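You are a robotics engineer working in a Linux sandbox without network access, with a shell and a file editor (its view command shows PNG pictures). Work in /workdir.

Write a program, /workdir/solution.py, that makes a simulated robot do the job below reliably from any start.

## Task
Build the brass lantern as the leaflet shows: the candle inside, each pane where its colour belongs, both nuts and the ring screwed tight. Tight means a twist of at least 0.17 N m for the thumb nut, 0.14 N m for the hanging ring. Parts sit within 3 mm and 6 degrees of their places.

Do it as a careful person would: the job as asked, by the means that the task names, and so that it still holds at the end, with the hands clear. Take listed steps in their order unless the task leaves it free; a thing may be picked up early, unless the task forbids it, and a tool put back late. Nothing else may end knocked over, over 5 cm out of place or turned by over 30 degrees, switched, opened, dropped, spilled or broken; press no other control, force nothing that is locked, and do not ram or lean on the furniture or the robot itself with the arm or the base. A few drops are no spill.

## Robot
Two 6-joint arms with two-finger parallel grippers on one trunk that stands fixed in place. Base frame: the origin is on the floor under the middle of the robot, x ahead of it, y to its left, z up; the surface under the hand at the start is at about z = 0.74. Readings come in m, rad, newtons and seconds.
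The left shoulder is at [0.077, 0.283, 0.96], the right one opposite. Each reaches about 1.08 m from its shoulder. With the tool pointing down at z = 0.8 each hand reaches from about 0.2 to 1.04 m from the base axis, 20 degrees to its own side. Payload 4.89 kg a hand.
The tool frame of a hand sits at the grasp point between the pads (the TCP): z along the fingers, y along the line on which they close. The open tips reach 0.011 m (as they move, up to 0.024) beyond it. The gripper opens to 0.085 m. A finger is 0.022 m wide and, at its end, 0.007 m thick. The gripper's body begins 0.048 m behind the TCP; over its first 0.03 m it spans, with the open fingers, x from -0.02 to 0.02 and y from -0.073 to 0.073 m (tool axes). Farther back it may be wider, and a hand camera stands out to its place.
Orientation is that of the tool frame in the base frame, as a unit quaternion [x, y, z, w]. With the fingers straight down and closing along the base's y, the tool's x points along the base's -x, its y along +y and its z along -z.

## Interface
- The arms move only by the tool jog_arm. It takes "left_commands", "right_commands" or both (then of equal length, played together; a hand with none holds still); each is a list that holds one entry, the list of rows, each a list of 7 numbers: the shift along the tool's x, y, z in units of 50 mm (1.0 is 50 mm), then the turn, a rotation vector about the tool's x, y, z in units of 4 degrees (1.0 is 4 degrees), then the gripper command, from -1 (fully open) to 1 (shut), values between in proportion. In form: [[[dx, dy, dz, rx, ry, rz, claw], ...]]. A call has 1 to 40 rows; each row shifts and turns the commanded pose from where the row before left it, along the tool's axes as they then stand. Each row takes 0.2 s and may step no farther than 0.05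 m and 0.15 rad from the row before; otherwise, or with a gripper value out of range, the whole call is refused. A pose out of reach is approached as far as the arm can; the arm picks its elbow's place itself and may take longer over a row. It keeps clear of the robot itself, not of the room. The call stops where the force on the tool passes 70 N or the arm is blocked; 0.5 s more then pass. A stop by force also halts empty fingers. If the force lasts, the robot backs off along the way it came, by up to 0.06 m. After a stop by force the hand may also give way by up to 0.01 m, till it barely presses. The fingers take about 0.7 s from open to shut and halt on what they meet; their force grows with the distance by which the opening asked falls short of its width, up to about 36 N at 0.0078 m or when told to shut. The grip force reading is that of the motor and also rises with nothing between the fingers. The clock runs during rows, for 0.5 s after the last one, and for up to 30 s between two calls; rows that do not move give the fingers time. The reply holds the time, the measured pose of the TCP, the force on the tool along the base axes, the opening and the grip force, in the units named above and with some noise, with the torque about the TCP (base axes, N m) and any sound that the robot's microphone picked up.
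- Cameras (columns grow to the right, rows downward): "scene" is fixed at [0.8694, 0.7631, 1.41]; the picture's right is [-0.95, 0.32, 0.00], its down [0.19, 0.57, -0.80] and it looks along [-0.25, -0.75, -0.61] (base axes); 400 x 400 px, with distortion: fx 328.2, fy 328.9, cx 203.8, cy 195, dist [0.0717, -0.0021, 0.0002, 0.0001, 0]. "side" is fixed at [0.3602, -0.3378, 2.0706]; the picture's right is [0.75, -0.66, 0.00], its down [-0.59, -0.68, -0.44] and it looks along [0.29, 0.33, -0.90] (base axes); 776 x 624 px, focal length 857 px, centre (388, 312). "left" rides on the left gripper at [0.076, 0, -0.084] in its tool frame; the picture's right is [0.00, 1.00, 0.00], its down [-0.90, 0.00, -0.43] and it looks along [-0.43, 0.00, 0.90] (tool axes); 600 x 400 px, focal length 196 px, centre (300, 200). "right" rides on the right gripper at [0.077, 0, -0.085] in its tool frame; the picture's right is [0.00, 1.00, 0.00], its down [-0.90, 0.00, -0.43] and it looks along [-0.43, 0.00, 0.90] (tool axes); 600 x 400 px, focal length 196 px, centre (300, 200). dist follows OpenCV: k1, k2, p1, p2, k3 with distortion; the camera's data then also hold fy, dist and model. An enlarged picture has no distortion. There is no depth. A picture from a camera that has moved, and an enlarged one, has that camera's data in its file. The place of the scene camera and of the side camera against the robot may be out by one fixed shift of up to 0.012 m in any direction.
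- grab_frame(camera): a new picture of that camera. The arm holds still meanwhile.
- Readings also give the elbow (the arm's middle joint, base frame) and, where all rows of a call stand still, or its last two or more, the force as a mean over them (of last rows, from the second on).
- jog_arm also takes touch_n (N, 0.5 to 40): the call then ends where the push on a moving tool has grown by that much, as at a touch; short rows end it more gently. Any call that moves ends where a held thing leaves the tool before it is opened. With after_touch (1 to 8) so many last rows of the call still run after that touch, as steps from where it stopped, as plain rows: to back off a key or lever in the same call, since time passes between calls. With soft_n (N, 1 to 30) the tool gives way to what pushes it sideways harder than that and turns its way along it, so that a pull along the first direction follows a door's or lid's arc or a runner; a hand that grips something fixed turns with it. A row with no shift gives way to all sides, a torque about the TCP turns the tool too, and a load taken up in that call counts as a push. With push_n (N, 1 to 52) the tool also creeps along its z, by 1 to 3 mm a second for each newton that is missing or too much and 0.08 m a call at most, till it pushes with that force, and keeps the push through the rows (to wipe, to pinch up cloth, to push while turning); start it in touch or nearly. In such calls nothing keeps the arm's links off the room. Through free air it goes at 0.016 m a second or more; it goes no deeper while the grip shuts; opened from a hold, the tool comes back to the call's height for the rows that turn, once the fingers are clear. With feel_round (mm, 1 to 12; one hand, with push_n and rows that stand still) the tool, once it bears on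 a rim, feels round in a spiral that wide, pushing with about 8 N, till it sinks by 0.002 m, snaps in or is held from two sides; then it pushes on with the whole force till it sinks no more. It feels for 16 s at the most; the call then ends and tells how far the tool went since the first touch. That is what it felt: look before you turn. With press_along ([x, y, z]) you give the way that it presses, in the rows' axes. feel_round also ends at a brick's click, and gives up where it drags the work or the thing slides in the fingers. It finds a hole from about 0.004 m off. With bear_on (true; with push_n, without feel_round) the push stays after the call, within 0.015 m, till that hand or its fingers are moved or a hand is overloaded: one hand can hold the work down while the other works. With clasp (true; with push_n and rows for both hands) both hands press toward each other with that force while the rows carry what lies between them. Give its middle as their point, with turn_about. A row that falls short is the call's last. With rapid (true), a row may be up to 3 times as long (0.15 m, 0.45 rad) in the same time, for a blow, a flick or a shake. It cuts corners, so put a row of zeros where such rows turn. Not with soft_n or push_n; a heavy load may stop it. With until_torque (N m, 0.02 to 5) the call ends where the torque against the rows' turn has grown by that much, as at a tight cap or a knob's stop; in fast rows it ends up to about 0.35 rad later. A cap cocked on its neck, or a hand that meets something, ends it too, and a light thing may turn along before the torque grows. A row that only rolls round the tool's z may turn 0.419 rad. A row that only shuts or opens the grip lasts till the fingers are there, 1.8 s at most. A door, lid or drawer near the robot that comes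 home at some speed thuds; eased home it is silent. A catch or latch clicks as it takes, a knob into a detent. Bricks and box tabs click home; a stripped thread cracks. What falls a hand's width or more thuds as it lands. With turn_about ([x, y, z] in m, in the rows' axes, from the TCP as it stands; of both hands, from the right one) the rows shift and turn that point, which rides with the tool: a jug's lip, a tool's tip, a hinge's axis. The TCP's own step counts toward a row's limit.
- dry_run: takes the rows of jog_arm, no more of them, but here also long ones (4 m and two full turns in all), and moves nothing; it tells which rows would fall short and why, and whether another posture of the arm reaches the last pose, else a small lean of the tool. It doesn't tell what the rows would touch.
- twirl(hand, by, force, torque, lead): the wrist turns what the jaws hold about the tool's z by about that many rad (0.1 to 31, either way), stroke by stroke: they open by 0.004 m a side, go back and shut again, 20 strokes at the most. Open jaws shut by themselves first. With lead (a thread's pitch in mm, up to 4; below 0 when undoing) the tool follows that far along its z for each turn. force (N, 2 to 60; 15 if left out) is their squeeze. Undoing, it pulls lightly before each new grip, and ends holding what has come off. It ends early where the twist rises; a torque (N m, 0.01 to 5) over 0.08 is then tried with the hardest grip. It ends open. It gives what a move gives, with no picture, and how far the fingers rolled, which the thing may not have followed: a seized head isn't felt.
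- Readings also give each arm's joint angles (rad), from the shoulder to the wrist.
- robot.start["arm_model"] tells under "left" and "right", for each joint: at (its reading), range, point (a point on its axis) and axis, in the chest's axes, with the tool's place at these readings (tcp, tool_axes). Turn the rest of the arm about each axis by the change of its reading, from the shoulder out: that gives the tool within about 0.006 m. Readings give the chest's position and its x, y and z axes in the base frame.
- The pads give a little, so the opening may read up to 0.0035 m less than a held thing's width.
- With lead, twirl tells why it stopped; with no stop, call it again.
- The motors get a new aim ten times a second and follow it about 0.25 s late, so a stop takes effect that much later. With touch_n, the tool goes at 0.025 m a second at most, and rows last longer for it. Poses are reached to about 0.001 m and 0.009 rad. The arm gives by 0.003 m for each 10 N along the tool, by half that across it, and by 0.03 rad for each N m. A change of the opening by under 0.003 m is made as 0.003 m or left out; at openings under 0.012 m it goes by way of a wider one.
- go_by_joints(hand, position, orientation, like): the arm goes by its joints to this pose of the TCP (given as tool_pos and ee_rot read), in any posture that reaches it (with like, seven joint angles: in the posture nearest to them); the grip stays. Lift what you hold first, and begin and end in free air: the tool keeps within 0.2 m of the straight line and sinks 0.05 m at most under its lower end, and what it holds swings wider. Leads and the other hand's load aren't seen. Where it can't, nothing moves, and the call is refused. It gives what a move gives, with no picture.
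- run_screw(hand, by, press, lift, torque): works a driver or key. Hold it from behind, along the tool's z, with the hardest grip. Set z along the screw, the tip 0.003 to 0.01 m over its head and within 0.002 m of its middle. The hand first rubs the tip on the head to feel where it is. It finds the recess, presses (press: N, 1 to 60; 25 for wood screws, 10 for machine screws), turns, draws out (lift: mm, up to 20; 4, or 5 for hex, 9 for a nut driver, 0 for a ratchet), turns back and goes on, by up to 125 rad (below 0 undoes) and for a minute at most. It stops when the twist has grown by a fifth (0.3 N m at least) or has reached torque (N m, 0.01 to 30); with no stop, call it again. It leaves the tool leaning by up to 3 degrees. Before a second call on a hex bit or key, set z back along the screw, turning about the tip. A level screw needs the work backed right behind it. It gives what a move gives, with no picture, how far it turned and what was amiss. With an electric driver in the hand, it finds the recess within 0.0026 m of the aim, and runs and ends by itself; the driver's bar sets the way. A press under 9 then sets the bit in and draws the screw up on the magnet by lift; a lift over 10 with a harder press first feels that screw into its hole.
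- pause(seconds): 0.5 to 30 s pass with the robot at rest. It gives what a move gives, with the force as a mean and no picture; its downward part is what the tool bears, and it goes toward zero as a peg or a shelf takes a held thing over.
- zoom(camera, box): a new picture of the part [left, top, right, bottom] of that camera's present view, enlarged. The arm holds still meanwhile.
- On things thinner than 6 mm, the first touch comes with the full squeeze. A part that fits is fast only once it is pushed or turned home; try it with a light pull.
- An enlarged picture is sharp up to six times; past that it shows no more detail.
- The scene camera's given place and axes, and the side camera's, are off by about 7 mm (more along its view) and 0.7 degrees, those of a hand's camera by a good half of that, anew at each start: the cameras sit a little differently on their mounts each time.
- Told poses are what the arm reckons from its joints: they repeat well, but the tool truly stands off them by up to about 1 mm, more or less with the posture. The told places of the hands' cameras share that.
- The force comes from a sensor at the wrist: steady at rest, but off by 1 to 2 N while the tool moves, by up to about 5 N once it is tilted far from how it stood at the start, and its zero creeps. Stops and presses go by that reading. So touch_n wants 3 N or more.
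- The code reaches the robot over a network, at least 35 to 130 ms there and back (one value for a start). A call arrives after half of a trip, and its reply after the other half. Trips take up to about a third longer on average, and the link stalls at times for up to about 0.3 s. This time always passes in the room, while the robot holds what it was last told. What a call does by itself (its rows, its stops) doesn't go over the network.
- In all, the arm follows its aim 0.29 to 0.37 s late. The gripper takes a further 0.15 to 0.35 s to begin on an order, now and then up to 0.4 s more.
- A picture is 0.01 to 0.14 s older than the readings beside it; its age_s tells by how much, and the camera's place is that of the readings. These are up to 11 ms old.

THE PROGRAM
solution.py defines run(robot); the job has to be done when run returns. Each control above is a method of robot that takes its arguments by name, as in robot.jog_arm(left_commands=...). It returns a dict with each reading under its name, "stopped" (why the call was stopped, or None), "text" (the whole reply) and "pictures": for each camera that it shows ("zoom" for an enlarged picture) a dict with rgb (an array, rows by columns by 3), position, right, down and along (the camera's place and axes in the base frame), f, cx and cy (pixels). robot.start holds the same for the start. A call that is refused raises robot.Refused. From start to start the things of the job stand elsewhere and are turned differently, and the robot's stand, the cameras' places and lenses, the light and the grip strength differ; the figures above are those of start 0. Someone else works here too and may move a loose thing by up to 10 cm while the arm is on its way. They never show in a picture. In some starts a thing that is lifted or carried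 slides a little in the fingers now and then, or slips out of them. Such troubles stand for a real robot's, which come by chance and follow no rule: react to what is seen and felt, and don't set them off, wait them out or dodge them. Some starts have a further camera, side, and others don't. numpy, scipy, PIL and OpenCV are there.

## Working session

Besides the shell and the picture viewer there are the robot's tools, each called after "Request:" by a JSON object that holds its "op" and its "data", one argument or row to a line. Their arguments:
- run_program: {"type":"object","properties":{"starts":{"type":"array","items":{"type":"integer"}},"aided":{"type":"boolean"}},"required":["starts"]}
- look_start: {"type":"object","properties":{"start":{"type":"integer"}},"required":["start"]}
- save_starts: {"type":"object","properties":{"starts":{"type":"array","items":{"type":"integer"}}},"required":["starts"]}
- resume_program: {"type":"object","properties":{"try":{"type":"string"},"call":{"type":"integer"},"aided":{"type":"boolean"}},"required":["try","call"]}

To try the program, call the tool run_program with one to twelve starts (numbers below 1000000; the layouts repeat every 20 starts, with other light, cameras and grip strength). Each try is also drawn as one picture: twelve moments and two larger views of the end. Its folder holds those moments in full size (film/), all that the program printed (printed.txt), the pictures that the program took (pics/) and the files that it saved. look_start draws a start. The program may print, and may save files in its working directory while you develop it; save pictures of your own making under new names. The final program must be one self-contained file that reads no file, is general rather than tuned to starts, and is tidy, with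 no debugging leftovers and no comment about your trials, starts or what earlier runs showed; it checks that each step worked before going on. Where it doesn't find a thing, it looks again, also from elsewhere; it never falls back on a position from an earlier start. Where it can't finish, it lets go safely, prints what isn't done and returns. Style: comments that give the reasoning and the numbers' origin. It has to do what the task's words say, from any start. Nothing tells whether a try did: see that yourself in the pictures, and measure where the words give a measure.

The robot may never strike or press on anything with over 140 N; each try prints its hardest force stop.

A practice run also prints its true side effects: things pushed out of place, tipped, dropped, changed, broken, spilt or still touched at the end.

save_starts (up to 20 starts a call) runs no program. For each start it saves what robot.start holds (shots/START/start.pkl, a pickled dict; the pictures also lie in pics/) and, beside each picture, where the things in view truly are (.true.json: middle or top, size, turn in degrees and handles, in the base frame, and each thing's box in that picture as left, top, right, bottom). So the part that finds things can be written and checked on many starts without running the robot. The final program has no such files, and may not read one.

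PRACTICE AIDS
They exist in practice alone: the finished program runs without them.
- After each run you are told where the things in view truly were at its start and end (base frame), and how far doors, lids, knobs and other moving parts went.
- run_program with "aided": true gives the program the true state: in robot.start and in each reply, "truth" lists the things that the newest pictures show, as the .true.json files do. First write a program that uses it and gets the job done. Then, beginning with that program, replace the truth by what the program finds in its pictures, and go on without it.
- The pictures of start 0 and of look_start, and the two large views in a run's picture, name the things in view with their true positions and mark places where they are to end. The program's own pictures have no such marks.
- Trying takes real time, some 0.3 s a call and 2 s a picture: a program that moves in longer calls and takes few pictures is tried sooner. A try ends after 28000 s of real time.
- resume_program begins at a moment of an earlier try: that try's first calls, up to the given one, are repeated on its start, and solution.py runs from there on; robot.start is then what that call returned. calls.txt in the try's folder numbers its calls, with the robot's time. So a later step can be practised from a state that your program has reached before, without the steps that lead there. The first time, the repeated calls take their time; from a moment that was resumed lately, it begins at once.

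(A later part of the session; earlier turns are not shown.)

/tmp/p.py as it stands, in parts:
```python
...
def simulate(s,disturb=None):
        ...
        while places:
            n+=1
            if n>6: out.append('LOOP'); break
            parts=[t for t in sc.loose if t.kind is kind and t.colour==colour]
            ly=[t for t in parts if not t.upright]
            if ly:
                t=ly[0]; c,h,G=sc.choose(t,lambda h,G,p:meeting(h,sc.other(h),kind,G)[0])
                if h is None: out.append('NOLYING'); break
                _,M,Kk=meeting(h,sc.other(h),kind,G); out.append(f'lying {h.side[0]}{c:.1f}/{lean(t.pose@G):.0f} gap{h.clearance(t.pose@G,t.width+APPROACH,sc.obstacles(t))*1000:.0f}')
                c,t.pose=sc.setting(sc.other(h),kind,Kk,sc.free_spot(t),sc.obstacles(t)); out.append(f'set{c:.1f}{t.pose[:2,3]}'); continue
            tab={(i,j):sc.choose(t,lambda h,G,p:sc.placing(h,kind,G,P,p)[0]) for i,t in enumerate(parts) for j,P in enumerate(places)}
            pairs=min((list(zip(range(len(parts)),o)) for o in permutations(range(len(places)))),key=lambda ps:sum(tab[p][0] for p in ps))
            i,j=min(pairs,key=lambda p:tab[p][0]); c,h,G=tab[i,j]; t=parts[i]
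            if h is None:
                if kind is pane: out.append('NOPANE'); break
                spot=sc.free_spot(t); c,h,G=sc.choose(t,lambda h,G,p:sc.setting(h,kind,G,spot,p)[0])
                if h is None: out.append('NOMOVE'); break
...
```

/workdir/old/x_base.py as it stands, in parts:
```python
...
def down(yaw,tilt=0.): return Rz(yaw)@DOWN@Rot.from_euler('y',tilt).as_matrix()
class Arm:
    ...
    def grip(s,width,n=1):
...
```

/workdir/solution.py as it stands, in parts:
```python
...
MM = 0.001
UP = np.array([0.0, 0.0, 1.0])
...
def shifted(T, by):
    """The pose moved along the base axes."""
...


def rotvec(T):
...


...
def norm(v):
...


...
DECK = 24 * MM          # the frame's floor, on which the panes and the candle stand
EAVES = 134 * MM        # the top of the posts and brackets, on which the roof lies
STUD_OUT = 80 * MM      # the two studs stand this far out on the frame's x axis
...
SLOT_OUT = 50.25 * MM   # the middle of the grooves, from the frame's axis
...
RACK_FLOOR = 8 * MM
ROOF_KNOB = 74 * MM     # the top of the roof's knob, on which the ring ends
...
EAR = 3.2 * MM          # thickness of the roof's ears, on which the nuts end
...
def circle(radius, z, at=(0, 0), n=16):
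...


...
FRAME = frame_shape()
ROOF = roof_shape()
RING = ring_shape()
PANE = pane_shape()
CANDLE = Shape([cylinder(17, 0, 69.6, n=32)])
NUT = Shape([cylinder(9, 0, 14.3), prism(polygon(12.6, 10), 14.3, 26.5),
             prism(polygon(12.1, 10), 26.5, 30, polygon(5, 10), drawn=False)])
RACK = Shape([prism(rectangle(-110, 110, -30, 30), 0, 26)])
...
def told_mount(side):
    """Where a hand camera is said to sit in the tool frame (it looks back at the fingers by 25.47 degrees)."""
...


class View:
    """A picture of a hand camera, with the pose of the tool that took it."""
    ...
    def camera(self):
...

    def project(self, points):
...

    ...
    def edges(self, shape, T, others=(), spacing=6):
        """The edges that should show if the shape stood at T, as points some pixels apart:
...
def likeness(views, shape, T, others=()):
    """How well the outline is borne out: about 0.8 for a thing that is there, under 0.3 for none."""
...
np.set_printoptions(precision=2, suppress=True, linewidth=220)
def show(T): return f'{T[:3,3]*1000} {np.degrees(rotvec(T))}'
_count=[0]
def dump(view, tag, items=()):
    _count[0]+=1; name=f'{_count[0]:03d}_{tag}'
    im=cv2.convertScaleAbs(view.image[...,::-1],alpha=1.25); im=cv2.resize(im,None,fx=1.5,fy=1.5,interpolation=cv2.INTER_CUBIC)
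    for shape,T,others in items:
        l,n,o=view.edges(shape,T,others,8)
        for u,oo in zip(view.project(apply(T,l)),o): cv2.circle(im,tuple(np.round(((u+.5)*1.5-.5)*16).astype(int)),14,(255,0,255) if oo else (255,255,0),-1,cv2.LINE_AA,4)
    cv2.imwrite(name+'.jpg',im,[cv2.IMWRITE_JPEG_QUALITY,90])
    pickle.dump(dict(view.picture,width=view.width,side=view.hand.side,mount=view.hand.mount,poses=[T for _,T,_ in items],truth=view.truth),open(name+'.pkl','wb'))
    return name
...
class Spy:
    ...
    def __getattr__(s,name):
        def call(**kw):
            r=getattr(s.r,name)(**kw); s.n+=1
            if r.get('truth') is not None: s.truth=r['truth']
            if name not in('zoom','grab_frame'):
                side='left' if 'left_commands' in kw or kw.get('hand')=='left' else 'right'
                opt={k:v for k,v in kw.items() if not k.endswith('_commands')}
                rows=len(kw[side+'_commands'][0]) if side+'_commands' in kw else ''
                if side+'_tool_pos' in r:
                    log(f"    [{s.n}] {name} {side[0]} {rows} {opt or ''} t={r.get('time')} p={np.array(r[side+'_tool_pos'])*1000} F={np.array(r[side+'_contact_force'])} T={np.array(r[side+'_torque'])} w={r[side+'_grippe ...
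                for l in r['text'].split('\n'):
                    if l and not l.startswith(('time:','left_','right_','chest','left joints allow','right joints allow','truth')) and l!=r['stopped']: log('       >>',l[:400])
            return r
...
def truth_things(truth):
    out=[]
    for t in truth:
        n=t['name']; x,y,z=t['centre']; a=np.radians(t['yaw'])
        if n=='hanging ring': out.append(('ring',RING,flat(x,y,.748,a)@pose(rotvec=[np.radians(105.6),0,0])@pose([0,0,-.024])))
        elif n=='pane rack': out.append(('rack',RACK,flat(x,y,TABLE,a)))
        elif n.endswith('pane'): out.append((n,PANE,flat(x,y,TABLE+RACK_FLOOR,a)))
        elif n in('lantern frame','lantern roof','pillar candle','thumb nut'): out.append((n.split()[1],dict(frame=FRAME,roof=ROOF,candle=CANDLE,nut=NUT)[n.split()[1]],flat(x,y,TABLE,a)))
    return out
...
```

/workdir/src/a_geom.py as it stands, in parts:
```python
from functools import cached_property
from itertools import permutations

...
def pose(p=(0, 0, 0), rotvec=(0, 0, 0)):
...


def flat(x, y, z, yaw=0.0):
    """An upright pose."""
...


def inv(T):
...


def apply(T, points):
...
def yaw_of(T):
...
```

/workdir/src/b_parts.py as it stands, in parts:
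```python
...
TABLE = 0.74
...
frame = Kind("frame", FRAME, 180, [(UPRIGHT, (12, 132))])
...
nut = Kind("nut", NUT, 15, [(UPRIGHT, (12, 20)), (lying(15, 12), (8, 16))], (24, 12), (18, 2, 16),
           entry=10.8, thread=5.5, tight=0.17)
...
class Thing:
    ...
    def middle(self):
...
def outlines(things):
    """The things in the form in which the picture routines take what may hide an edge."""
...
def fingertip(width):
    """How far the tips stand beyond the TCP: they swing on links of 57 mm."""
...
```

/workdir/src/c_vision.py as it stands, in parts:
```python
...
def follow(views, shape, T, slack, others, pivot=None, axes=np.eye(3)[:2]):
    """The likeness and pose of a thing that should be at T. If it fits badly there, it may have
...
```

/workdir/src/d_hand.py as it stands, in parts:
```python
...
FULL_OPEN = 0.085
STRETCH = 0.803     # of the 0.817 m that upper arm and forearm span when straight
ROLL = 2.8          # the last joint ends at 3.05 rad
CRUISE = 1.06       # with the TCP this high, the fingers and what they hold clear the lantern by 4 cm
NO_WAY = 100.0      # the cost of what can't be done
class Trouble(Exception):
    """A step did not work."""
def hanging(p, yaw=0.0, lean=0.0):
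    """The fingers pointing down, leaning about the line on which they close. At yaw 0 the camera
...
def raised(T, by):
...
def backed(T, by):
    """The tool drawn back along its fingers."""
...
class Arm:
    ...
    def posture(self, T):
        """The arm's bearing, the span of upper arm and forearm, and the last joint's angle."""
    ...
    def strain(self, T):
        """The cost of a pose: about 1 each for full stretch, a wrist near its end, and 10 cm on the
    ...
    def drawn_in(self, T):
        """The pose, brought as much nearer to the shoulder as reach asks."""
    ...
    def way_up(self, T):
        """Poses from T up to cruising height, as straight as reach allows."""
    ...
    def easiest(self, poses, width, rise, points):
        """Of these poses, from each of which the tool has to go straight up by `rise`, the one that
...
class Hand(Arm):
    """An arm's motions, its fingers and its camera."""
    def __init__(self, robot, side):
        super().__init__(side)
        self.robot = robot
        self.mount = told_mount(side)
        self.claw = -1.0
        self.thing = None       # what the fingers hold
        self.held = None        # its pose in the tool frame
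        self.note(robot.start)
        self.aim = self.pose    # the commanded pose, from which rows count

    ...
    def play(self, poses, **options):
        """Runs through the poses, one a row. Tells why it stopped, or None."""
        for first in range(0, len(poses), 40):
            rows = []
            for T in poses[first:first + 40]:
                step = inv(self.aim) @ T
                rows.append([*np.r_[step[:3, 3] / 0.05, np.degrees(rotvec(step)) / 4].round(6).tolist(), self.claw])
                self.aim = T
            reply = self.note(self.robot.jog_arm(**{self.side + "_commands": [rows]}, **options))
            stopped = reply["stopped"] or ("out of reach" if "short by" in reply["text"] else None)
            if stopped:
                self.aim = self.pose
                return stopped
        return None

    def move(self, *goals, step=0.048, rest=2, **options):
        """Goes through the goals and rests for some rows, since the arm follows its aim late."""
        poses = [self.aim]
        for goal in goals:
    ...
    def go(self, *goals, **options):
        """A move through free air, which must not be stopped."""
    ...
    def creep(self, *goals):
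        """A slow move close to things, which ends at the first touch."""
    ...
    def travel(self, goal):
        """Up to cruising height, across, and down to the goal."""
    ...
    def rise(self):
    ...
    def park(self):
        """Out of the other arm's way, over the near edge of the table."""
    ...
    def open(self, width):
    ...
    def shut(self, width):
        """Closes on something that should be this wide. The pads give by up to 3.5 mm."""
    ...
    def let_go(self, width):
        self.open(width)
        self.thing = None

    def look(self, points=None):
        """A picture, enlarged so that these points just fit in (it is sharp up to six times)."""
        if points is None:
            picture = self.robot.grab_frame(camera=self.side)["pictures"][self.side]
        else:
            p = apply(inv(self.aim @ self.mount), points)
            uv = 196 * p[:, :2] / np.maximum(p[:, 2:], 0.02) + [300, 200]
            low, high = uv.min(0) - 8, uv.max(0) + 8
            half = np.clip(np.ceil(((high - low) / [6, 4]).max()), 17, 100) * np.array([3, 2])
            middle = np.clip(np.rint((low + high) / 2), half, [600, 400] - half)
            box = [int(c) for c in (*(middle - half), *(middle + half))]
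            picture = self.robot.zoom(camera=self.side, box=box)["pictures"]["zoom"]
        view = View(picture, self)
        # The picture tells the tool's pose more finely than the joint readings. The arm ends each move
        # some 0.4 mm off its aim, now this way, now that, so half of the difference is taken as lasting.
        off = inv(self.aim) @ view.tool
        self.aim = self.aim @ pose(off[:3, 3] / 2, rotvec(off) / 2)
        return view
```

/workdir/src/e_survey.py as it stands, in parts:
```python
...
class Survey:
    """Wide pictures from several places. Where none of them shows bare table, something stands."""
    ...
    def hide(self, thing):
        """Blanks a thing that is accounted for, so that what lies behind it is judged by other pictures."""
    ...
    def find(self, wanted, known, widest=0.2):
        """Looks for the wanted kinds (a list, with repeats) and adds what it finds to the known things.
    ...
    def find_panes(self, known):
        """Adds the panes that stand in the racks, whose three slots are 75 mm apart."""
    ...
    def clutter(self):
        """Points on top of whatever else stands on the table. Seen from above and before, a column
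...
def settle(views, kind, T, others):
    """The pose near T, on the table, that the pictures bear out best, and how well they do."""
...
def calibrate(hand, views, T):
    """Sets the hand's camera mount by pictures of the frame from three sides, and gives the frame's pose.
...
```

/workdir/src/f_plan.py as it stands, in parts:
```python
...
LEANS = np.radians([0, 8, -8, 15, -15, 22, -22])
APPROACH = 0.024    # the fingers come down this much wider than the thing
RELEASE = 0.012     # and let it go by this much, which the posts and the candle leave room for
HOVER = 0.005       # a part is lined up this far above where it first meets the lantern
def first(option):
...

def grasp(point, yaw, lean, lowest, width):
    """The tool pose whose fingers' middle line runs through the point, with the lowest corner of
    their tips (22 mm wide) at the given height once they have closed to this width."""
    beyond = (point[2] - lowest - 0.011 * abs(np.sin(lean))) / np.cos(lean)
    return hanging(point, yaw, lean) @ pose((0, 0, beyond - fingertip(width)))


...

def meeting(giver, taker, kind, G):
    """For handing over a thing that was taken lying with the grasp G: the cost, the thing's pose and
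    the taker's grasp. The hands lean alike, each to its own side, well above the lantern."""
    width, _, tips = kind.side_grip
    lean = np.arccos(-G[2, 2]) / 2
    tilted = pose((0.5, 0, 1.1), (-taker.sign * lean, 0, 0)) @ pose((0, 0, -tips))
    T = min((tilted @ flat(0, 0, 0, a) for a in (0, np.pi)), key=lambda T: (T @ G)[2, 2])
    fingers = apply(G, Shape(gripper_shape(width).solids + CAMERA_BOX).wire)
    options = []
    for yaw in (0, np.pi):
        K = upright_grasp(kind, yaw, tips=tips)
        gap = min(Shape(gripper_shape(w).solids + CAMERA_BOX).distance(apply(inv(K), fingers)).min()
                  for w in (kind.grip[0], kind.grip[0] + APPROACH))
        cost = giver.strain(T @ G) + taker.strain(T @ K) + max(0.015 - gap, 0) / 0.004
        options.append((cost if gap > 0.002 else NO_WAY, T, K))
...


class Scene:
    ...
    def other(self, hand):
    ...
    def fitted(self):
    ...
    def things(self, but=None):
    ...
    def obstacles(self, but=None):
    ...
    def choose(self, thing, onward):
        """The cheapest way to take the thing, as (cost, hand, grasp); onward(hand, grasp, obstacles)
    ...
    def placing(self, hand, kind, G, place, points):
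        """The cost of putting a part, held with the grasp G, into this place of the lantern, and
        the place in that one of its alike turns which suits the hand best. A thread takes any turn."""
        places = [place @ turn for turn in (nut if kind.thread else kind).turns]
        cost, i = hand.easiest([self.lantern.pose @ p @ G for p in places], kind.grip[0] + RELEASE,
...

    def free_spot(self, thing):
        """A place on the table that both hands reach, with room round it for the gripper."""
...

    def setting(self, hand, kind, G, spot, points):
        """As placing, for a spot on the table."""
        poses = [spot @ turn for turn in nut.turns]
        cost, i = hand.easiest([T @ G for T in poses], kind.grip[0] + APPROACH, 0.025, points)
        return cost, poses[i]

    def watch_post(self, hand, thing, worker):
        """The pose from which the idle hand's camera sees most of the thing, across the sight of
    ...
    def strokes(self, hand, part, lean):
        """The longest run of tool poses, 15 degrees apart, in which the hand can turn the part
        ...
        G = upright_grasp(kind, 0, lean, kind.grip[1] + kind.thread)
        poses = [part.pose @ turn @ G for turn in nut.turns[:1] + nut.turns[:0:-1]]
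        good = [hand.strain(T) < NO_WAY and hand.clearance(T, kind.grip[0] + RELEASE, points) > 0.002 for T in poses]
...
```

```bash
cd /workdir; python3 - <<'E'
def sub(f,a,b):
    s=open(f).read(); assert s.count(a)==1,(f,a,s.count(a)); open(f,'w').write(s.replace(a,b))
sub('src/d_hand.py',"STRETCH = 0.803 ","STRETCH = 0.81  ")
f='src/f_plan.py'
sub(f,"APPROACH = 0.024 ","APPROACH = 0.018 ")
s=open(f).read()
a=s.index('def grasp(point'); b=s.index('def meeting')
s=s[:a]+'''def grasp(tool, lowest, width):
    """The tool, slid along its fingers till the lowest corner of their tips (22 by 7.5 mm each)
    is at the given height."""
    corners = [(x, y * (w / 2 + 0.0075), fingertip(w))
               for x in (-0.011, 0.011) for y in (-1, 1) for w in (width, width + APPROACH)]
    return backed(tool, (apply(tool, corners)[:, 2].min() - lowest) / tool[2, 2])


def upright_grasp(kind, yaw=0.0, lean=0.0, tips=None):
    """In the part's own frame. A leaning finger crosses the part's axis 10 mm above its tip."""
    tips = kind.grip[1] if tips is None else tips
    return grasp(hanging((0, 0, tips + 0.01), yaw, lean), tips, kind.grip[0])


def grasps(thing):
    """The ways to take a thing as it rests, each as its cost and the tool's pose in the thing's frame."""
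    kind = thing.kind
    if thing.upright:
        # The roof's knob is round, so the fingers can close on it from any side.
        yaws = np.radians(np.arange(0, 180, 30) if kind is roof else [0])
        return [(abs(lean) / 0.2, upright_grasp(kind, yaw, lean)) for lean in LEANS for yaw in yaws]
    # Across the thing, with the tips 2 mm off the table. The hand may lean along it and roll round it,
    # except at a pane, which is flat and only 4 mm thick.
    point, out = apply(thing.pose, (0, 0, kind.side_grip[1])), []
    for lean, roll in [(0, 0)] if kind is pane else product(LEANS, LEANS[:5]):
        for side in (1, -1):
            tool = hanging(point, yaw_of(thing.pose) + side * np.pi / 2, lean) @ pose(rotvec=(roll, 0, 0))
            tool = grasp(tool, TABLE + (0.0005 if kind is pane else 0.002), thing.width)
            # The tips must get past its widest place.
            if apply(inv(tool), point)[2] < fingertip(thing.width) - (0.001 if kind is pane else 0.003):
                out.append(((abs(lean) + abs(roll)) / 0.2, inv(thing.pose) @ tool))
    return sorted(out, key=first)


'''+s[b:]
s=s.replace("tilted @ flat(0, 0, 0, a) for a in (0, np.pi))","tilted @ turn for turn in ANY_TURN)")
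s=s.replace("(nut if kind.thread else kind).turns]","(ANY_TURN if kind.thread else kind.turns)]").replace("for turn in nut.turns]","for turn in ANY_TURN]").replace("[part.pose @ turn @ G for turn in nut.turns[:1] + nut.turns[:0:-1]]","[part.pose @ inv(turn) @ G for turn in ANY_TURN]")
s=s.replace("APPROACH = 0.018 ","ANY_TURN = nut.turns\nAPPROACH = 0.018 ")
open(f,'w').write(s)
sub('src/a_geom.py',"import permutations","import permutations, product")
E
sed -i "s#out.append(f'lying {h.side\[0\]}{c:.1f}/{lean(t.pose@G):.0f} gap#out.append(f'lying {h.side[0]}{c:.1f}/{lean(t.pose@G):.0f},{np.degrees(np.arcsin((t.pose@G)[2,1])):.0f} gap#" /tmp/p.py
export OMP_NUM_THREADS=1 OPENBLAS_NUM_THREADS=1
python3 /tmp/p.py 28 20 25 27 23 > /tmp/o1 2>&1 & python3 /tmp/p.py 32 36 35 30 38 > /tmp/o2 2>&1; wait; cat /tmp/o1 /tmp/o2
```

```text
28 c:l2.1w120 p:l1.6w135 p:r6.6/22w75 p:l1.7w75 p:r2.8w120 p:l1.9w135 p:r4.6/-8w135 r:r0.3w135 n:l0.5w105 [l22 r21] n:l0.7w105 [l21 r21] lying r6.5/22,-0 gap14 set1.5[ 0.62 -0.15] r:r2.6w135 [l21 r21] 16s
20 c:l2.1w90 p:l1.8w90 p:r2.6w105 p:l2.0w75 p:r3.6w135 p:l1.9w135 p:r3.3w60 r:l1.8w90 n:l0.6w90 [l22 r0,2,5,4,9] n:l0.7w60 [l21 r21] lying l3.3/-8,-0 gap24 set0.0[ 0.62 -0.06] r:l3.0w90 [l21 r21] 16s
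25 c:r2.1w75 p:r1.8w135 p:l2.2w75 p:r2.2w60 p:l2.4w135 p:r1.8w90 p:l1.8w105 r:r0.0w135 n:l0.6w120 [l21 r22] n:r0.7w75 [l22 r22] lying r2.8/-0,-0 gap12 set0.0[0.54 0.03] r:r2.8w135 [l21 r21] 22s
27 c:r2.1w90 p:l1.7w135 p:r2.0w60 p:r1.6w105 p:l1.7w90 p:r1.7w135 p:l2.0w60 r:r0.2w135 n:l0.5w135 [l22 r21] n:l0.6w135 [l21 r22] lying r3.4/-8,8 gap15 set0.9[ 0.51 -0.09] r:r2.5w120 [l21 r22] 19s
23 c:l2.1w120 p:l1.8w90 p:r2.6w120 p:l1.9w135 p:r5.5/-15w135 p:r1.7w90 p:l2.6w120 r:r0.7/-8w120 n:l0.7w135 [l21 r0,4,11,4,11] n:r2.2w135 [l22 r21] lying l2.4/-0,0 gap50 set0.0[0.59 0.  ] r:r2.9/-8w105 [l21 r22] 21s
32 c:l2.4w120 p:l1.8w75 p:r1.8w120 p:l1.9w135 p:r2.3w135 p:l1.7w120 p:r1.9w75 r:r0.5w120 n:l0.7w135 [l21 r21] n:l0.9w135 [l21 r21] lying r4.8/-0,8 gap7 set0.3[ 0.51 -0.03] r:l2.6w105 [l22 r22] 22s
36 c:l2.1w90 p:l2.1w135 p:r2.2w75 p:l1.7w105 p:r1.8w105 p:r2.6w135 p:l3.0w60 r:r1.3/-8w135 n:r1.0w135 [l22 r21] n:l1.5w135 [l21 r0,2,5,4,9] lying r4.0/-0,0 gap9 set0.0[0.57 0.  ] r:l2.3w105 [l21 r22] 20s
35 c:l2.1w120 p:l1.8w75 p:l2.4w60 p:l1.9w135 p:r3.1w135 p:l1.8w120 p:r2.7w75 r:r1.4w135 n:l0.7w135 [l21 r22] n:l3.5/-22w120 [l21 r22] lying r3.2/-0,8 gap14 set0.9[ 0.57 -0.09] r:l3.2w105 [l22 r21] 33s
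30 c:l2.3w75 p:l2.2w135 p:r2.3w75 p:l1.8w90 p:r2.8w105 p:r3.3w135 p:l3.4w60 r:r1.7/-8w135 n:r1.0w135 [l21 r21] n:l1.6/-8w120 [l22 r0,0,0,1,4] lying r2.4/-0,-0 gap33 set0.0[0.59 0.  ] r:l2.3w135 [l22 r0,4,10,5,11] 20s
38 c:l2.1w90 p:r2.3w75 p:l2.7w135 p:l1.7w105 p:r2.3w90 p:l1.9w75 p:r4.3/-8w135 r:r1.4/-8w120 n:l0.5w135 [l21 r21] n:l2.0/-8w105 [l0,4,10,5,12 r0,0,0,3,7] lying r2.0/-0,0 gap50 set0.0[0.59 0.  ] r:l2.4w105 [l21 r21] 17s
```

```bash
cd /workdir; grep -h -o "STOP.*" runs/00[6-9]*/printed.txt runs/00[6-9]*/log.txt 2>/dev/null | sed 's/[0-9.]\+/N/g' | sort | uniq -c | sort -rn | cut -c1-260; grep -h -B3 -A4 "SLIP" runs/00[6-9]*/printed.txt | cut -c1-330 | head -40; ls runs/009_start12; grep -h -A12 "twirl" runs/009_start12/printed.txt | cut -c1-250 | tail -32
```

```text
     25 STOP stopped in row N (left hand): the force on the tool changed by as much as was asked; the commanded pose now lies on the row's line, as far along as the tool got
     17 STOP stopped in row N (right hand): the force on the tool changed by as much as was asked; the commanded pose now lies on the row's line, as far along as the tool got
      1 STOP the twist at the wrist rose to the torque asked for
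      1 STOP stopped in row N (right hand): the held thing left the tool; the commanded pose is now the measured one
      1 STOP stopped in row N (left hand): the held thing left the tool; the commanded pose is now the measured one
    [69] jog_arm r 1  t=133.6 p=[ 707.  -147.9  855.3] F=[-0.6  0.6  0.2] T=[-0.07 -0.07  0.  ] w=4.0 ff=28.8 q7=-1.408
    [70] jog_arm r 4  t=135.2 p=[ 707.3 -147.9  885.2] F=[-0.4 -0.2 -0.3] T=[ 0.04 -0.02  0.  ] w=0.0 ff=10.3 q7=-1.408
    [71] jog_arm r 6  t=136.0 p=[ 707.2 -147.9  902.6] F=[-0.1  0.  -0.4] T=[-0.01  0.    0.  ] w=0.0 ff=24.5 q7=-1.408 STOP stopped in row 1 (right hand): the held thing left the tool; the commanded pose is now the measured one
SLIP
    [72] jog_arm r 1  t=137.5 p=[ 707.  -147.8  902.9] F=[ 0.   0.2 -0.1] T=[-0.03  0.02 -0.01] w=28.1 ff=0.2 q7=-1.408
    [73] jog_arm r 11  t=140.4 p=[ 706.7 -148.2  905.3] F=[-0.5  0.3 -0.3] T=[-0.02 -0.06 -0.01] w=28.1 ff=0.1 q7=-1.408
locate 025_red moved [-0.12 -2.27 -0.01] [-0.19 -0.01  5.02] q 0.66
    [75] jog_arm r 1  t=141.6 p=[ 705.5 -147.9  886.1] F=[-0.2 -0.4  0.7] T=[0.06 0.   0.01] w=28.1 ff=0.0 q7=-1.506
001_nut_tw_w.jpg
001_nut_tw_w.pkl
002_nut_tw_w.jpg
002_nut_tw_w.pkl
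003_ring.jpg
003_ring.pkl
004_ring_open.jpg
004_ring_open.pkl
005_ring_up.jpg
005_ring_up.pkl
006_meet.jpg
006_meet.pkl
007_meetA.jpg
007_meetA.pkl
008_meet.jpg
008_meet.pkl
009_meetA.jpg
009_meetA.pkl
010_ring_B.jpg
010_ring_B.pkl
011_ring2.jpg
011_ring2.pkl
012_ring2_open.jpg
012_ring2_open.pkl
013_ring_hover.jpg
013_ring_hover.pkl
014_ring_watch.jpg
014_ring_watch.pkl
015_ring_hover.jpg
015_ring_hover.pkl
016_ring_watch.jpg
016_ring_watch.pkl
017_ring_hover.jpg
017_ring_hover.pkl
018_ring_watch.jpg
018_ring_watch.pkl
019_ring_hover.jpg
019_ring_hover.pkl
020_ring_watch.jpg
020_ring_watch.pkl
021_ring_on.jpg
021_ring_on.pkl
022_ring_on2.jpg
022_ring_on2.pkl
calls.txt
film
film.png
pics
printed.txt
solution.py
state.pkl
    [1] twirl l  {'hand': 'left', 'by': 31.0, 'lead': 1.0, 'torque': 0.22} t=588.3 p=[693.7 -32.7 914. ] F=[ 0.1 -0.6  0.5] T=[ 0.07  0.02 -0.01] w=37.7 ff=0.0 q7=-2.583
       >> fingers rolled: 15.882
       >> strokes: 6
time: 588.3
left_tool_pos: [0.6937, -0.0327, 0.914]
left_ee_rot: [0.998, 0.055, 0.001, -0.001]
left_contact_force: [0.1, -0.6, 0.5]
left_mean force: [0.05, -0.54, 0.47]
left_torque: [0.07, 0.02, -0.01]
left_gripper_width: 0.0377
left_finger_force: 0.0
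left_joint angles: [0.449, 0.757, 0.0, 1.105, 1.862, 1.574, -2.583]
left_elbow: [0.3199, 0.2868, 1.2691]
--
    [3] twirl l  {'hand': 'left', 'by': 31.0, 'lead': 1.0, 'torque': 0.22} t=647.3 p=[693.5 -33.2 912.8] F=[0.3 0.1 0.1] T=[-0.03  0.05 -0.03] w=37.7 ff=0.1 q7=-0.276 STOP the twist at the wrist rose to the torque asked for
       >> fingers rolled: 9.791
       >> strokes: 6
       >> stopped: the twist at the wrist rose to the torque asked for
time: 647.3
left_tool_pos: [0.6935, -0.0332, 0.9128]
left_ee_rot: [0.355, 0.935, 0.005, -0.002]
left_contact_force: [0.3, 0.1, 0.1]
left_mean force: [0.33, 0.05, 0.16]
left_torque: [-0.03, 0.05, -0.03]
left_gripper_width: 0.0377
left_finger_force: 0.1
left_joint angles: [0.45, 0.761, 0.0, 1.1, 1.857, 1.58, -0.276]
```

```bash
cd /workdir; python3 - <<'E'
def sub(f,a,b):
    s=open(f).read(); assert s.count(a)==1,(f,a,s.count(a)); open(f,'w').write(s.replace(a,b))
f='src/d_hand.py'
sub(f,'''            if stopped:
                self.aim = self.pose
                return stopped
''','''            if stopped:
                self.aim = self.pose
            if self.thing and (self.width < 0.001 or "left the tool" in (stopped or "")):
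                lost, self.thing = self.thing, None
                raise Trouble(f"the {lost} slipped out of the {self.side} hand")
            if stopped:
                return stopped
''')
sub(f,'''        self.open(width)
        self.thing = None
''','''        self.thing = None
        self.open(width)
''')
f='src/f_plan.py'
sub(f,'''    def setting(self, hand, kind, G, spot, points):
        """As placing, for a spot on the table."""
        poses = [spot @ turn for turn in ANY_TURN]
        cost, i = hand.easiest([T @ G for T in poses], kind.grip[0] + APPROACH, 0.025, points)
''','''    def setting(self, hand, thing, G, spot, points):
        """As placing, for a spot on the table, where the thing is to rest as it did before."""
        rest = shifted(thing.pose, -np.r_[thing.middle[:2], thing.corners[:, 2].min()])
        poses = [spot @ turn @ rest for turn in ANY_TURN]
        cost, i = hand.easiest([T @ G for T in poses], thing.width + APPROACH, 0.025, points)
''')
E
cat > src/g_job.py <<'E'


# ---------------------------------------------------------------- the job

def slots(degrees):
    """The places of the two panes that face this way and the opposite way in the frame."""
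    return [flat(0, 0, 0, np.radians(a)) @ flat(SLOT_OUT, 0, DECK, np.pi / 2) for a in (degrees, degrees + 180)]


# The leaflet's steps. Its view from above shows like colours opposite each other, and going
# anticlockwise from either stud: red, green, blue.
STEPS = [(candle, None, [flat(0, 0, DECK)]),
         (pane, "red", slots(30)),
         (pane, "green", slots(90)),
         (pane, "blue", slots(150)),
         (roof, None, [flat(0, 0, EAVES)]),
         (nut, None, [flat(x, 0, EAVES + EAR) for x in (STUD_OUT, -STUD_OUT)]),
         (ring, None, [flat(0, 0, EAVES + ROOF_KNOB)])]
STATIONS = [(0.60, 0.45), (0.82, 0.45), (0.78, 0.12), (0.60, 0.12)]     # each hand's half of the table
ATTEMPTS = 5
IN_HAND = (3, 1, 3, 1, 3, 1)    # between flat pads a part can slide two ways and turn about one


class Job(Scene):
    def __init__(self, robot):
        super().__init__([Hand(robot, "left"), Hand(robot, "right")])
        self.robot = robot
        self.wanted = [kind for kind, _, places in STEPS for _ in places]    # the parts not yet put in
        self.calibrated = False
        self.surveys = 0
        self.sure = False       # whether the scene is as believed

    def insist(self, step, *args):
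        """Does a step. After any trouble the hands withdraw and look over the table again."""
        for attempt in range(ATTEMPTS):
            try:
                if not self.sure:
                    self.withdraw()
                    self.survey()
                    self.sure = True
                return step(*args)
            except (Trouble, self.robot.Refused) as trouble:
                TRACE("TROUBLE", trouble)
                self.sure = False
                if attempt == ATTEMPTS - 1:
                    raise

    def withdraw(self):
        """Gets both hands clear. A pane stays in the hand, since it can't stand on the table."""
        for hand in self.hands:
            if not hand.thing and hand.aim[2, 3] < CRUISE - 0.01:
                hand.open(hand.width + RELEASE)
            hand.move(*hand.way_up(hand.aim), step=0.015)
        for hand in self.hands:
            hand.park()
        for hand in self.hands:
            if hand.thing and not (hand.thing.kind is pane and hand.thing.upright):
                self.set_down(hand)
                hand.park()

    # ---- finding the things

    def survey(self):
        """Finds all things. Each new survey turns the cameras another way."""
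        yaw, views = (0, 0.7, -0.7)[self.surveys % 3], []
        self.surveys += 1
        for hand in self.hands:
            if not hand.thing:
                hand.open(FULL_OPEN)
                for x, y in STATIONS:
                    hand.travel(hand.drawn_in(hanging((x, hand.sign * y + 0.05, CRUISE), yaw)))
                    views.append(hand.look())
                hand.park()
        TRACE("survey", views)
        self.find_lantern(views)
        if any(hand.thing for hand in self.hands):
            return
        survey, known = Survey(views), [self.lantern, *self.fitted()]
        for thing in known:
            survey.hide(thing)
        count = len(known)
        # Large things first, as they hide small ones. Nothing small is wider than 66 mm.
        survey.find([kind for kind in self.wanted if kind is roof], known)
        survey.find([rack, rack], known)
        if pane in self.wanted:
            survey.find_panes(known)
        standing = sum(thing.kind is pane for thing in known[count:])
        survey.find([kind for kind in self.wanted if kind in (candle, nut, ring)]
                    + [pane] * (self.wanted.count(pane) - standing), known, widest=0.066)
        self.loose, self.clutter, self.inland = known[count:], survey.clutter(), survey.inland
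        TRACE("found", self, views)

    def find_lantern(self, views):
        """The frame is looked for where it was, and else all over the table."""
        if self.lantern:
            quality, T = settle(views, self.lantern.kind, self.lantern.pose, outlines(self.fitted()))
            TRACE("lantern", quality, show(inv(self.lantern.pose) @ T))
        if not self.lantern or quality < 0.45:
            found = []
            Survey(views).find([self.lantern.kind if self.lantern else frame], found)
            if not found:
                raise Trouble("the frame was not found")
            self.lantern = self.lantern or found[0]
            T = min((found[0].pose @ turn for turn in frame.turns), key=lambda T: norm(T - self.lantern.pose))
        self.lantern.pose = T
        for hand in [] if self.calibrated else self.hands[::-1]:
            views = []
            for yaw in np.radians([-80, 0, 80]):
                # The fingertips stay 8 cm over the studs.
                (hand.go if views else hand.travel)(hand.drawn_in(hanging((*T[:2, 3], 0.98), yaw)))
                views.append(hand.look(self.lantern.corners))
            hand.park()
            miss, self.lantern.pose = calibrate(hand, views, self.lantern.pose)
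            TRACE("calibrated", hand.side, miss, show(inv(told_mount(hand.side)) @ hand.mount))
            if miss > 1.5:
                raise Trouble(f"the {hand.side} camera's pictures of the frame disagree by {miss:.1f} pixels")
        self.calibrated = True

    # ---- taking a part

    def fetch(self, kind, colour, places):
        """Takes such a part with a hand that can put it in, and moves its place to the head of the
        list. Where that can't be done yet, it stands the part up or moves it to a better spot."""
        parts = [t for t in self.loose if t.kind is kind and t.colour == colour][:len(places)]
        if not parts:
            raise Trouble(f"no {Thing(kind, None, colour)} was found")
        if not parts[0].upright:
            return self.stand_up(parts[0])
        ways = {(part, i): self.choose(part, lambda hand, G, points: self.placing(hand, kind, G, place, points)[0])
                for part in parts if part.upright for i, place in enumerate(places)}
        # Of two alike parts, each gets the place that leaves the best way for the other.
        pairs = min(([pair for pair in zip(parts, order) if pair in ways] for order in permutations(range(len(places)))),
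                    key=lambda pairs: sum(ways[pair][0] for pair in pairs))
        part, i = min(pairs, key=lambda pair: ways[pair][0])
        cost, hand, G = ways[part, i]
        TRACE("plan", str(part), i, round(cost, 1), hand and hand.side)
        if hand:
            places.insert(0, places.pop(i))
            return self.pick(part, hand, G)
        if kind is pane:
            raise Trouble(f"no hand can both take the {part} and put it in")
        spot = self.free_spot(part)
        _, hand, G = self.choose(part, lambda hand, G, points: self.setting(hand, part, G, spot, points)[0])
        self.pick(part, hand, G)
        self.set_down(hand)

    def pick(self, thing, hand, G):
        if not hand:
            raise Trouble(f"no hand can get at the {thing}")
        self.other(hand).park()
        hand.open(thing.width + APPROACH)
        hand.travel(hand.drawn_in(raised(thing.pose @ G, 0.055)))
        self.locate(thing, hand.look(thing.corners))
        hand.creep(raised(thing.pose @ G, 0.025), thing.pose @ G)
        hand.shut(thing.width)
        self.loose.remove(thing)
        hand.thing, hand.held = thing, inv(G)
        # Slowly at first: what slips then falls back where it stood.
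        hand.go(raised(hand.aim, 0.025), step=0.008, rest=0)
        hand.rise()

    def locate(self, thing, view):
        """Corrects a thing's pose by a close picture."""
        others = outlines(self.things(but=thing))
        if thing.kind is pane and thing.upright:
            # It may lean in its slot by 3 degrees; the fingers will straighten it about its foot.
            quality, T = follow([view], PANE, thing.pose, (3, 3, 0, 2, 0, 3), others, thing.pose)
            TRACE("locate", view, thing, T, others, quality)
            T = flat(*T[:3, 3], yaw_of(T))
        else:
            quality, T = settle([view], thing.kind, thing.pose, others)
            TRACE("locate", view, thing, T, others, quality)
        if quality < 0.4:
            raise Trouble(f"the {thing} is not where it was")
        thing.pose = T

    def set_down(self, hand):
        thing = hand.thing
        cost, T = self.setting(hand, thing, inv(hand.held), self.free_spot(thing), self.obstacles())
        if cost >= NO_WAY:
            raise Trouble(f"the {hand.side} hand can't set the {thing} down")
        hand.travel(raised(T @ inv(hand.held), 0.02))
        if not hand.move(raised(hand.aim, -0.03), step=0.002, rest=0, touch_n=4):
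            raise Trouble(f"the {thing} did not meet the table")
        hand.let_go(thing.width + APPROACH)
        thing.pose = T
        self.loose.append(thing)
        hand.rise()

    def stand_up(self, thing):
        """One hand takes a lying thing across its foot and the other takes it from that hand by its top."""
        kind = thing.kind
        cost, giver, G = self.choose(thing, lambda hand, G, _: meeting(hand, self.other(hand), kind, G)[0])
        TRACE("plan lying", str(thing), round(cost, 1), giver and giver.side)
        self.pick(thing, giver, G)
        taker = self.other(giver)
        _, T, K = meeting(giver, taker, kind, G)
        giver.travel(T @ G)
        own = giver.look(apply(T, kind.shape.corners))
        quality, T = follow([own], kind.shape, own.tool @ giver.held, IN_HAND, (), own.tool, own.tool[:3, ::2].T[:2])
        TRACE("in giver", own, Thing(kind, own.tool @ giver.held), T, (), quality)
        giver.held = inv(own.tool) @ T
        taker.open(kind.grip[0] + APPROACH)
        taker.travel(backed(T @ K, 0.12))
        try:
            taker.go(backed(T @ K, 0.05))
            view, fingers = taker.look(apply(T, kind.shape.corners)), [(own.gripper, own.tool)]
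            quality, M = follow([view], kind.shape, T, (3, 3, 3, 1, 1, 1), fingers, axes=view.camera[:3, :2].T)
            TRACE("from taker", view, Thing(kind, T), M, fingers, quality)
            if quality < 0.35:
                raise Trouble(f"the {taker.side} hand does not see the {thing} in the other")
            taker.creep(backed(M @ K, 0.03), M @ K)
            taker.shut(kind.grip[0])
        except Trouble:
            taker.open(kind.grip[0] + APPROACH)
            taker.go(backed(taker.aim, 0.08), step=0.02)
            raise
        giver.let_go(thing.width + APPROACH)
        thing.pose = flat(*M[:3, 3])
        taker.thing, taker.held = thing, inv(K)
        giver.go(backed(giver.aim, 0.07), step=0.02, rest=0)
        giver.park()
        if kind is not pane:
            self.set_down(taker)

    # ---- putting it in

    def add(self, kind, colour, places):
        """Puts such a part into one of the places, and strikes that place off the list."""
        for _ in range(4):
            if not any(hand.thing for hand in self.hands):
                self.fetch(kind, colour, places)
        for hand in self.hands:
            for i, place in enumerate(places if hand.thing else []):
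                cost, place = self.placing(hand, kind, inv(hand.held), place, self.obstacles())
                if cost < NO_WAY:
                    self.put_in(hand, place)
                    del places[i]
                    return
        raise Trouble(f"the {Thing(kind, None, colour)} can't be brought to its place")

    def over(self, hand, place, height):
        """The tool's pose that holds the part this high over its place."""
        return raised(self.lantern.pose @ place, height) @ inv(hand.held)

    def put_in(self, hand, place):
        part, watcher = hand.thing, self.other(hand)
        kind, hover = part.kind, part.kind.entry + HOVER
        # Fast till the part is 15 mm over the lantern's top; the second hand comes only after the first.
        clear = self.lantern.corners[:, 2].max() + 0.015 - (TABLE + place[2, 3])
        hand.travel(hand.drawn_in(self.over(hand, place, clear)))
        goal = self.over(hand, place, hover)
        watcher.open(FULL_OPEN)
        watcher.travel(self.watch_post(watcher, Thing(kind, goal @ hand.held), goal))
        hand.creep(raised(goal, 0.01), goal)
        for _ in range(3):
            self.line_up(hand, place, hover)
            if self.lower(hand, place):
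                break
            hand.go(raised(hand.aim, hover - self.height(hand, place)), step=0.01)
        else:
            raise Trouble(f"the {part} does not go in")
        hand.let_go(kind.grip[0] + RELEASE)
        hand.rise()
        self.wanted.remove(kind)
        TRACE("inspect", self.inspect(watcher, Thing(kind, raised(self.lantern.pose @ place, kind.thread))))
        if kind is roof:
            self.lantern.kind = roofed_frame
        else:
            self.built.append((part, place))

    def height(self, hand, place):
        return (hand.pose @ hand.held - self.lantern.pose @ place)[2, 3]

    def line_up(self, hand, place, hover):
        """Corrects the hand till the part hangs over its place. The arm ends its moves some 0.4 mm
        off at random, so what is left under 0.8 mm is made good on the way down."""
        for _ in range(4):
            self.measure(hand, place)
            goal = self.over(hand, place, hover)
            miss = inv(goal @ hand.held) @ hand.aim @ hand.held
            TRACE("miss", show(miss))
            if norm(miss[:2, 3]) < 0.0008 and norm(rotvec(miss)) < 0.012 and miss[2, 3] > -0.003:
                return
            hand.go(raised(goal, 0.01), goal, step=0.012)
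        raise Trouble(f"the {hand.thing} can't be lined up")

    def measure(self, hand, place):
        """Finds the lantern as the working hand sees it, and how the part sits in the fingers. The
        watching hand's picture gives the depth; its own pose is taken from the lantern in it."""
        watcher, part = self.other(hand), Thing(hand.thing.kind, hand.aim @ hand.held)
        shape, body, F = part.kind.shape, self.lantern.kind.shape, self.lantern.pose
        around = part.pose[:3, 3] + 0.04 * np.array([[1, 1, 0], [1, -1, 0], [-1, 1, 0], [-1, -1, 0], [0, 0, -1]])
        own = hand.look(np.vstack([part.corners, around]))
        side = watcher.look(np.vstack([part.corners, self.lantern.corners]))
        part.pose = own.tool @ hand.held
        hiding = outlines([*self.fitted(), part]) + [(own.gripper, own.tool)]
        quality, F = follow([own], body, F, (2, 2, 0, 0, 0, 1), hiding)
        TRACE("own", own, self.lantern, F, hiding, quality)
        seen, G = follow([side], body, F, (1, 1, 1, 0.1, 0.1, 0.2), hiding)
        TRACE("side", side, Thing(self.lantern.kind, F), G, hiding, seen)
        if min(quality, seen) < 0.35:
            raise Trouble("the lantern is not where it was")
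        self.lantern.pose, side.tool = F, F @ inv(G) @ side.tool
        hiding = outlines([self.lantern, *self.fitted()]) + [(own.gripper, own.tool)]
        quality, T = follow([own, side], shape, part.pose, IN_HAND, hiding, own.tool, own.tool[:3, ::2].T[:2])
        TRACE("held", [own, side], part, T, hiding, quality)
        if quality < 0.3:
            raise Trouble(f"the {hand.thing} is not seen in the fingers")
        hand.held = inv(own.tool) @ T

    def lower(self, hand, place):
        """Feels the part down: gently into the groove or onto the stud, faster along it, gently home.
        Tells whether it came to rest within 2 mm of the right height."""
        kind = hand.thing.kind
        hand.go(self.over(hand, place, kind.entry + HOVER - 0.001), rest=0)
        stages = [(kind.entry - 0.005, 0.002, 5), (0.008, 0.005, 8)] if kind is pane else []
        for height, step, touch in stages + [(kind.thread - 0.005, 0.002, 5)]:
            if hand.move(self.over(hand, place, height), step=step, rest=0, touch_n=touch):
                break
        TRACE("touch", round(self.height(hand, place) / MM, 1))
        if self.height(hand, place) > kind.thread + 0.002:
            # A chamfer guides it in, but only under a push that makes the arm give sideways.
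            hand.move(raised(hand.aim, kind.thread - 0.005 - self.height(hand, place)), step=0.002, rest=0, touch_n=10)
            TRACE("pushed", round(self.height(hand, place) / MM, 1))
        return abs(self.height(hand, place) - kind.thread) < 0.002

    def inspect(self, watcher, part):
        """How well a picture bears the part out, and how much higher than believed it stands."""
        hiding = outlines(self.things(but=self.lantern))
        view = watcher.look(np.vstack([part.corners, self.lantern.corners]))
        _, G = follow([view], self.lantern.kind.shape, self.lantern.pose, (1, 1, 1, 0.1, 0.1, 0.2), hiding)
        view.tool = self.lantern.pose @ inv(G) @ view.tool
        hiding = outlines([t for t in self.things() if norm(t.middle - part.middle) > 0.01 or t.kind is not part.kind])
        quality, T = follow([view], part.kind.shape, part.pose, (0.3, 0.3, 3, 0, 0, 0), hiding, axes=[UP])
        TRACE("inspected", view, part, T, hiding, quality)
        return quality, (T - part.pose)[2, 3]

    # ---- screwing

    def screw(self):
        pass

    def build(self):
        for kind, colour, places in STEPS:
            places = list(places)
            while places:
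                self.insist(self.add, kind, colour, places)
                if kind.thread:
                    self.insist(self.screw)
        for hand in self.hands:
            hand.park()


def run(robot):
    robot = Spy(robot)  #DEV
    Job(robot).build()
E
cat > src/z_dev.py <<'E'


# ======================================================================== development hooks
import pickle, time, json
_log=open('log.txt','w',buffering=1)
def log(*a): print(*a,file=_log)
np.set_printoptions(precision=2, suppress=True, linewidth=220)
def show(T): return f'{T[:3,3]*1000} {np.degrees(rotvec(T))}'
_count=[0]
def dump(view, tag, items=()):
    _count[0]+=1; name=f'{_count[0]:03d}_{tag}'
    im=cv2.convertScaleAbs(view.image[...,::-1],alpha=1.25); im=cv2.resize(im,None,fx=1.5,fy=1.5,interpolation=cv2.INTER_CUBIC)
    for shape,T,others in items:
        l,n,o=view.edges(shape,T,others,8)
        for u,oo in zip(view.project(apply(T,l)),o): cv2.circle(im,tuple(np.round(((u+.5)*1.5-.5)*16).astype(int)),14,(255,0,255) if oo else (255,255,0),-1,cv2.LINE_AA,4)
    cv2.imwrite(name+'.jpg',im,[cv2.IMWRITE_JPEG_QUALITY,88])
    if not hasattr(view,'saved'):
        view.saved=name
        pickle.dump(dict(view.picture,width=view.width,side=view.hand.side,mount=view.hand.mount,poses=[T for _,T,_ in items],truth=view.truth),open(name+'.pkl','wb'))
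    return name
def TRACE(tag,*a):
    if tag=='survey':
        for v in a[0]: dump(v,'survey')
    elif tag=='found':
        log('FOUND','; '.join(f"{t}{'' if t.upright else ' LYING'} {t.middle[:2]*1000}" for t in a[0].things()))
    elif len(a)==5 and isinstance(a[1],Thing):
        views,thing,T,others,q=a; views=views if isinstance(views,list) else [views]
        names=[dump(v,tag.replace(' ','')+'_'+thing.kind.name,[(thing.kind.shape,T,others)]) for v in views]
        log(tag.upper(),names[0],thing,'q',round(float(q),2),[round(float(likeness([v],thing.kind.shape,T,others)),2) for v in views] if len(views)>1 else '','moved',show(inv(thing.pose)@T))
    else: log(tag.upper(),*a)
_vinit=View.__init__
def _vi(self,picture,hand):
    _vinit(self,picture,hand); self.picture=picture; self.width=hand.width; self.truth=getattr(hand.robot,'truth',None)
View.__init__=_vi
class Spy:
    def __init__(s,robot): s.r=robot; s.start=robot.start; s.Refused=robot.Refused; s.truth=robot.start.get('truth'); s.n=0; s.t0=time.time()
    def __getattr__(s,name):
        def call(**kw):
            r=getattr(s.r,name)(**kw); s.n+=1; s.last=r
            if r.get('truth') is not None: s.truth=r['truth']
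            if name not in('zoom','grab_frame'):
                side='left' if 'left_commands' in kw or kw.get('hand')=='left' else 'right'
                opt={k:v for k,v in kw.items() if not k.endswith('_commands')}
                rows=len(kw[side+'_commands'][0]) if side+'_commands' in kw else ''
                if side+'_tool_pos' in r:
                    log(f"    [{s.n}] {name} {side[0]} {rows} {opt or ''} t={r.get('time')} p={np.array(r[side+'_tool_pos'])*1000} F={np.array(r[side+'_contact_force'])} T={np.array(r[side+'_torque'])} w={r[side+'_gripper_width']*1000:.1f} q7={r[side+'_joint angles'][-1]}"+(f" STOP {r['stopped'][:110]}" if r['stopped'] else ''))
                for l in r['text'].split('\n'):
                    if l and not l.startswith(('time:','left_','right_','chest','left joints allow','right joints allow','truth')) and l!=r['stopped'] and 'stopped in row' not in l: log('       >>',l[:400])
            return r
        return call
def truth_things(truth):
    out=[]
    for t in truth:
        n=t['name']; x,y,z=t['centre']; a=np.radians(t['yaw'])
        if n=='hanging ring': out.append(('ring',RING,flat(x,y,.748,a)@pose(rotvec=[np.radians(105.6),0,0])@pose([0,0,-.024])))
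        elif n=='pane rack': out.append(('rack',RACK,flat(x,y,TABLE,a)))
        elif n.endswith('pane'): out.append((n,PANE,flat(x,y,TABLE+RACK_FLOOR,a)))
        elif n in('lantern frame','lantern roof','pillar candle','thumb nut'): out.append((n.split()[1],dict(frame=FRAME,roof=ROOF,candle=CANDLE,nut=NUT)[n.split()[1]],flat(x,y,TABLE,a)))
    return out
E
cat > src/y_exp.py <<'E'


# experiment: roof, one nut and the ring only; the twist is measured in small steps after the first rise
def _screw(self):
    part=self.fitted()[-1]; kind=part.kind
    options=[(abs(lean)/0.2+hand.strain(run[len(run)//2])+(22-len(run))/5,hand,run,skip) for hand in self.hands for lean in LEANS[:3] for run,skip in [self.strokes(hand,part,lean)] if len(run)>max(6,kind.period/.26)]
    _,hand,run,skip=min(options,key=first); n=round(np.degrees(kind.period)/15)
    log('SCREW',kind.name,hand.side,len(run),skip)
    self.other(hand).park()
    wide=0.046 if kind is ring else kind.grip[0]+RELEASE
    hand.open(wide); hand.travel(raised(run[skip],0.04)); hand.creep(run[skip])
    total=0
    for stroke in range(16):
        hand.shut(kind.grip[0]); hand.play([raised(hand.aim,-0.0007)])
        y0=yaw_of(hand.pose); q0=self.robot.last[hand.side+'_joint angles'][-1]
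        stopped=hand.play([raised(T,-0.0007) for T in run[skip+1:]],until_torque=0.1)
        total+=q0-self.robot.last[hand.side+'_joint angles'][-1]; log('TOTAL',total)
        if stopped: break
        hand.open(wide); skip=(len(run)-1)%n
        hand.play([raised(T,0) for T in run[skip:][::-1]]+[run[skip]])
    for k in range(14):
        if hand.posture(hand.aim)[2]<-2.7:
            hand.open(wide); hand.play([hand.aim@flat(0,0,0,-np.pi/12*(i+1)) for i in range(12)]); hand.shut(kind.grip[0])
        hand.play([hand.aim@flat(0,0,0,0.04)]+[hand.aim@flat(0,0,0,0.04)]*3)
        if abs(hand.torque[2])>(0.45 if kind is nut else .4): break
    hand.open(wide); hand.rise(); w=self.other(hand); w.open(FULL_OPEN); w.travel(self.watch_post(w,part,hand.aim)); log('FINAL',self.inspect(w,part))
Job.screw=_screw
STEPS=[STEPS[4],(nut,None,STEPS[5][2][:1]),STEPS[6]]
_init=Job.__init__
def _i(self,robot):
    _init(self,robot); self.wanted=[candle]+[pane]*6+[roof,nut,nut,ring]
Job.__init__=_i
E
cat > tools/build.sh <<'E'
#!/bin/bash
cd /workdir; cat src/[a-h]_*.py src/z_dev.py $1 > solution.py; python3 -m py_compile solution.py && python3 -m pyflakes solution.py 2>/dev/null | head
E
chmod +x tools/build.sh; tools/build.sh src/y_exp.py; wc -l solution.py
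```

```text
1541 solution.py
```

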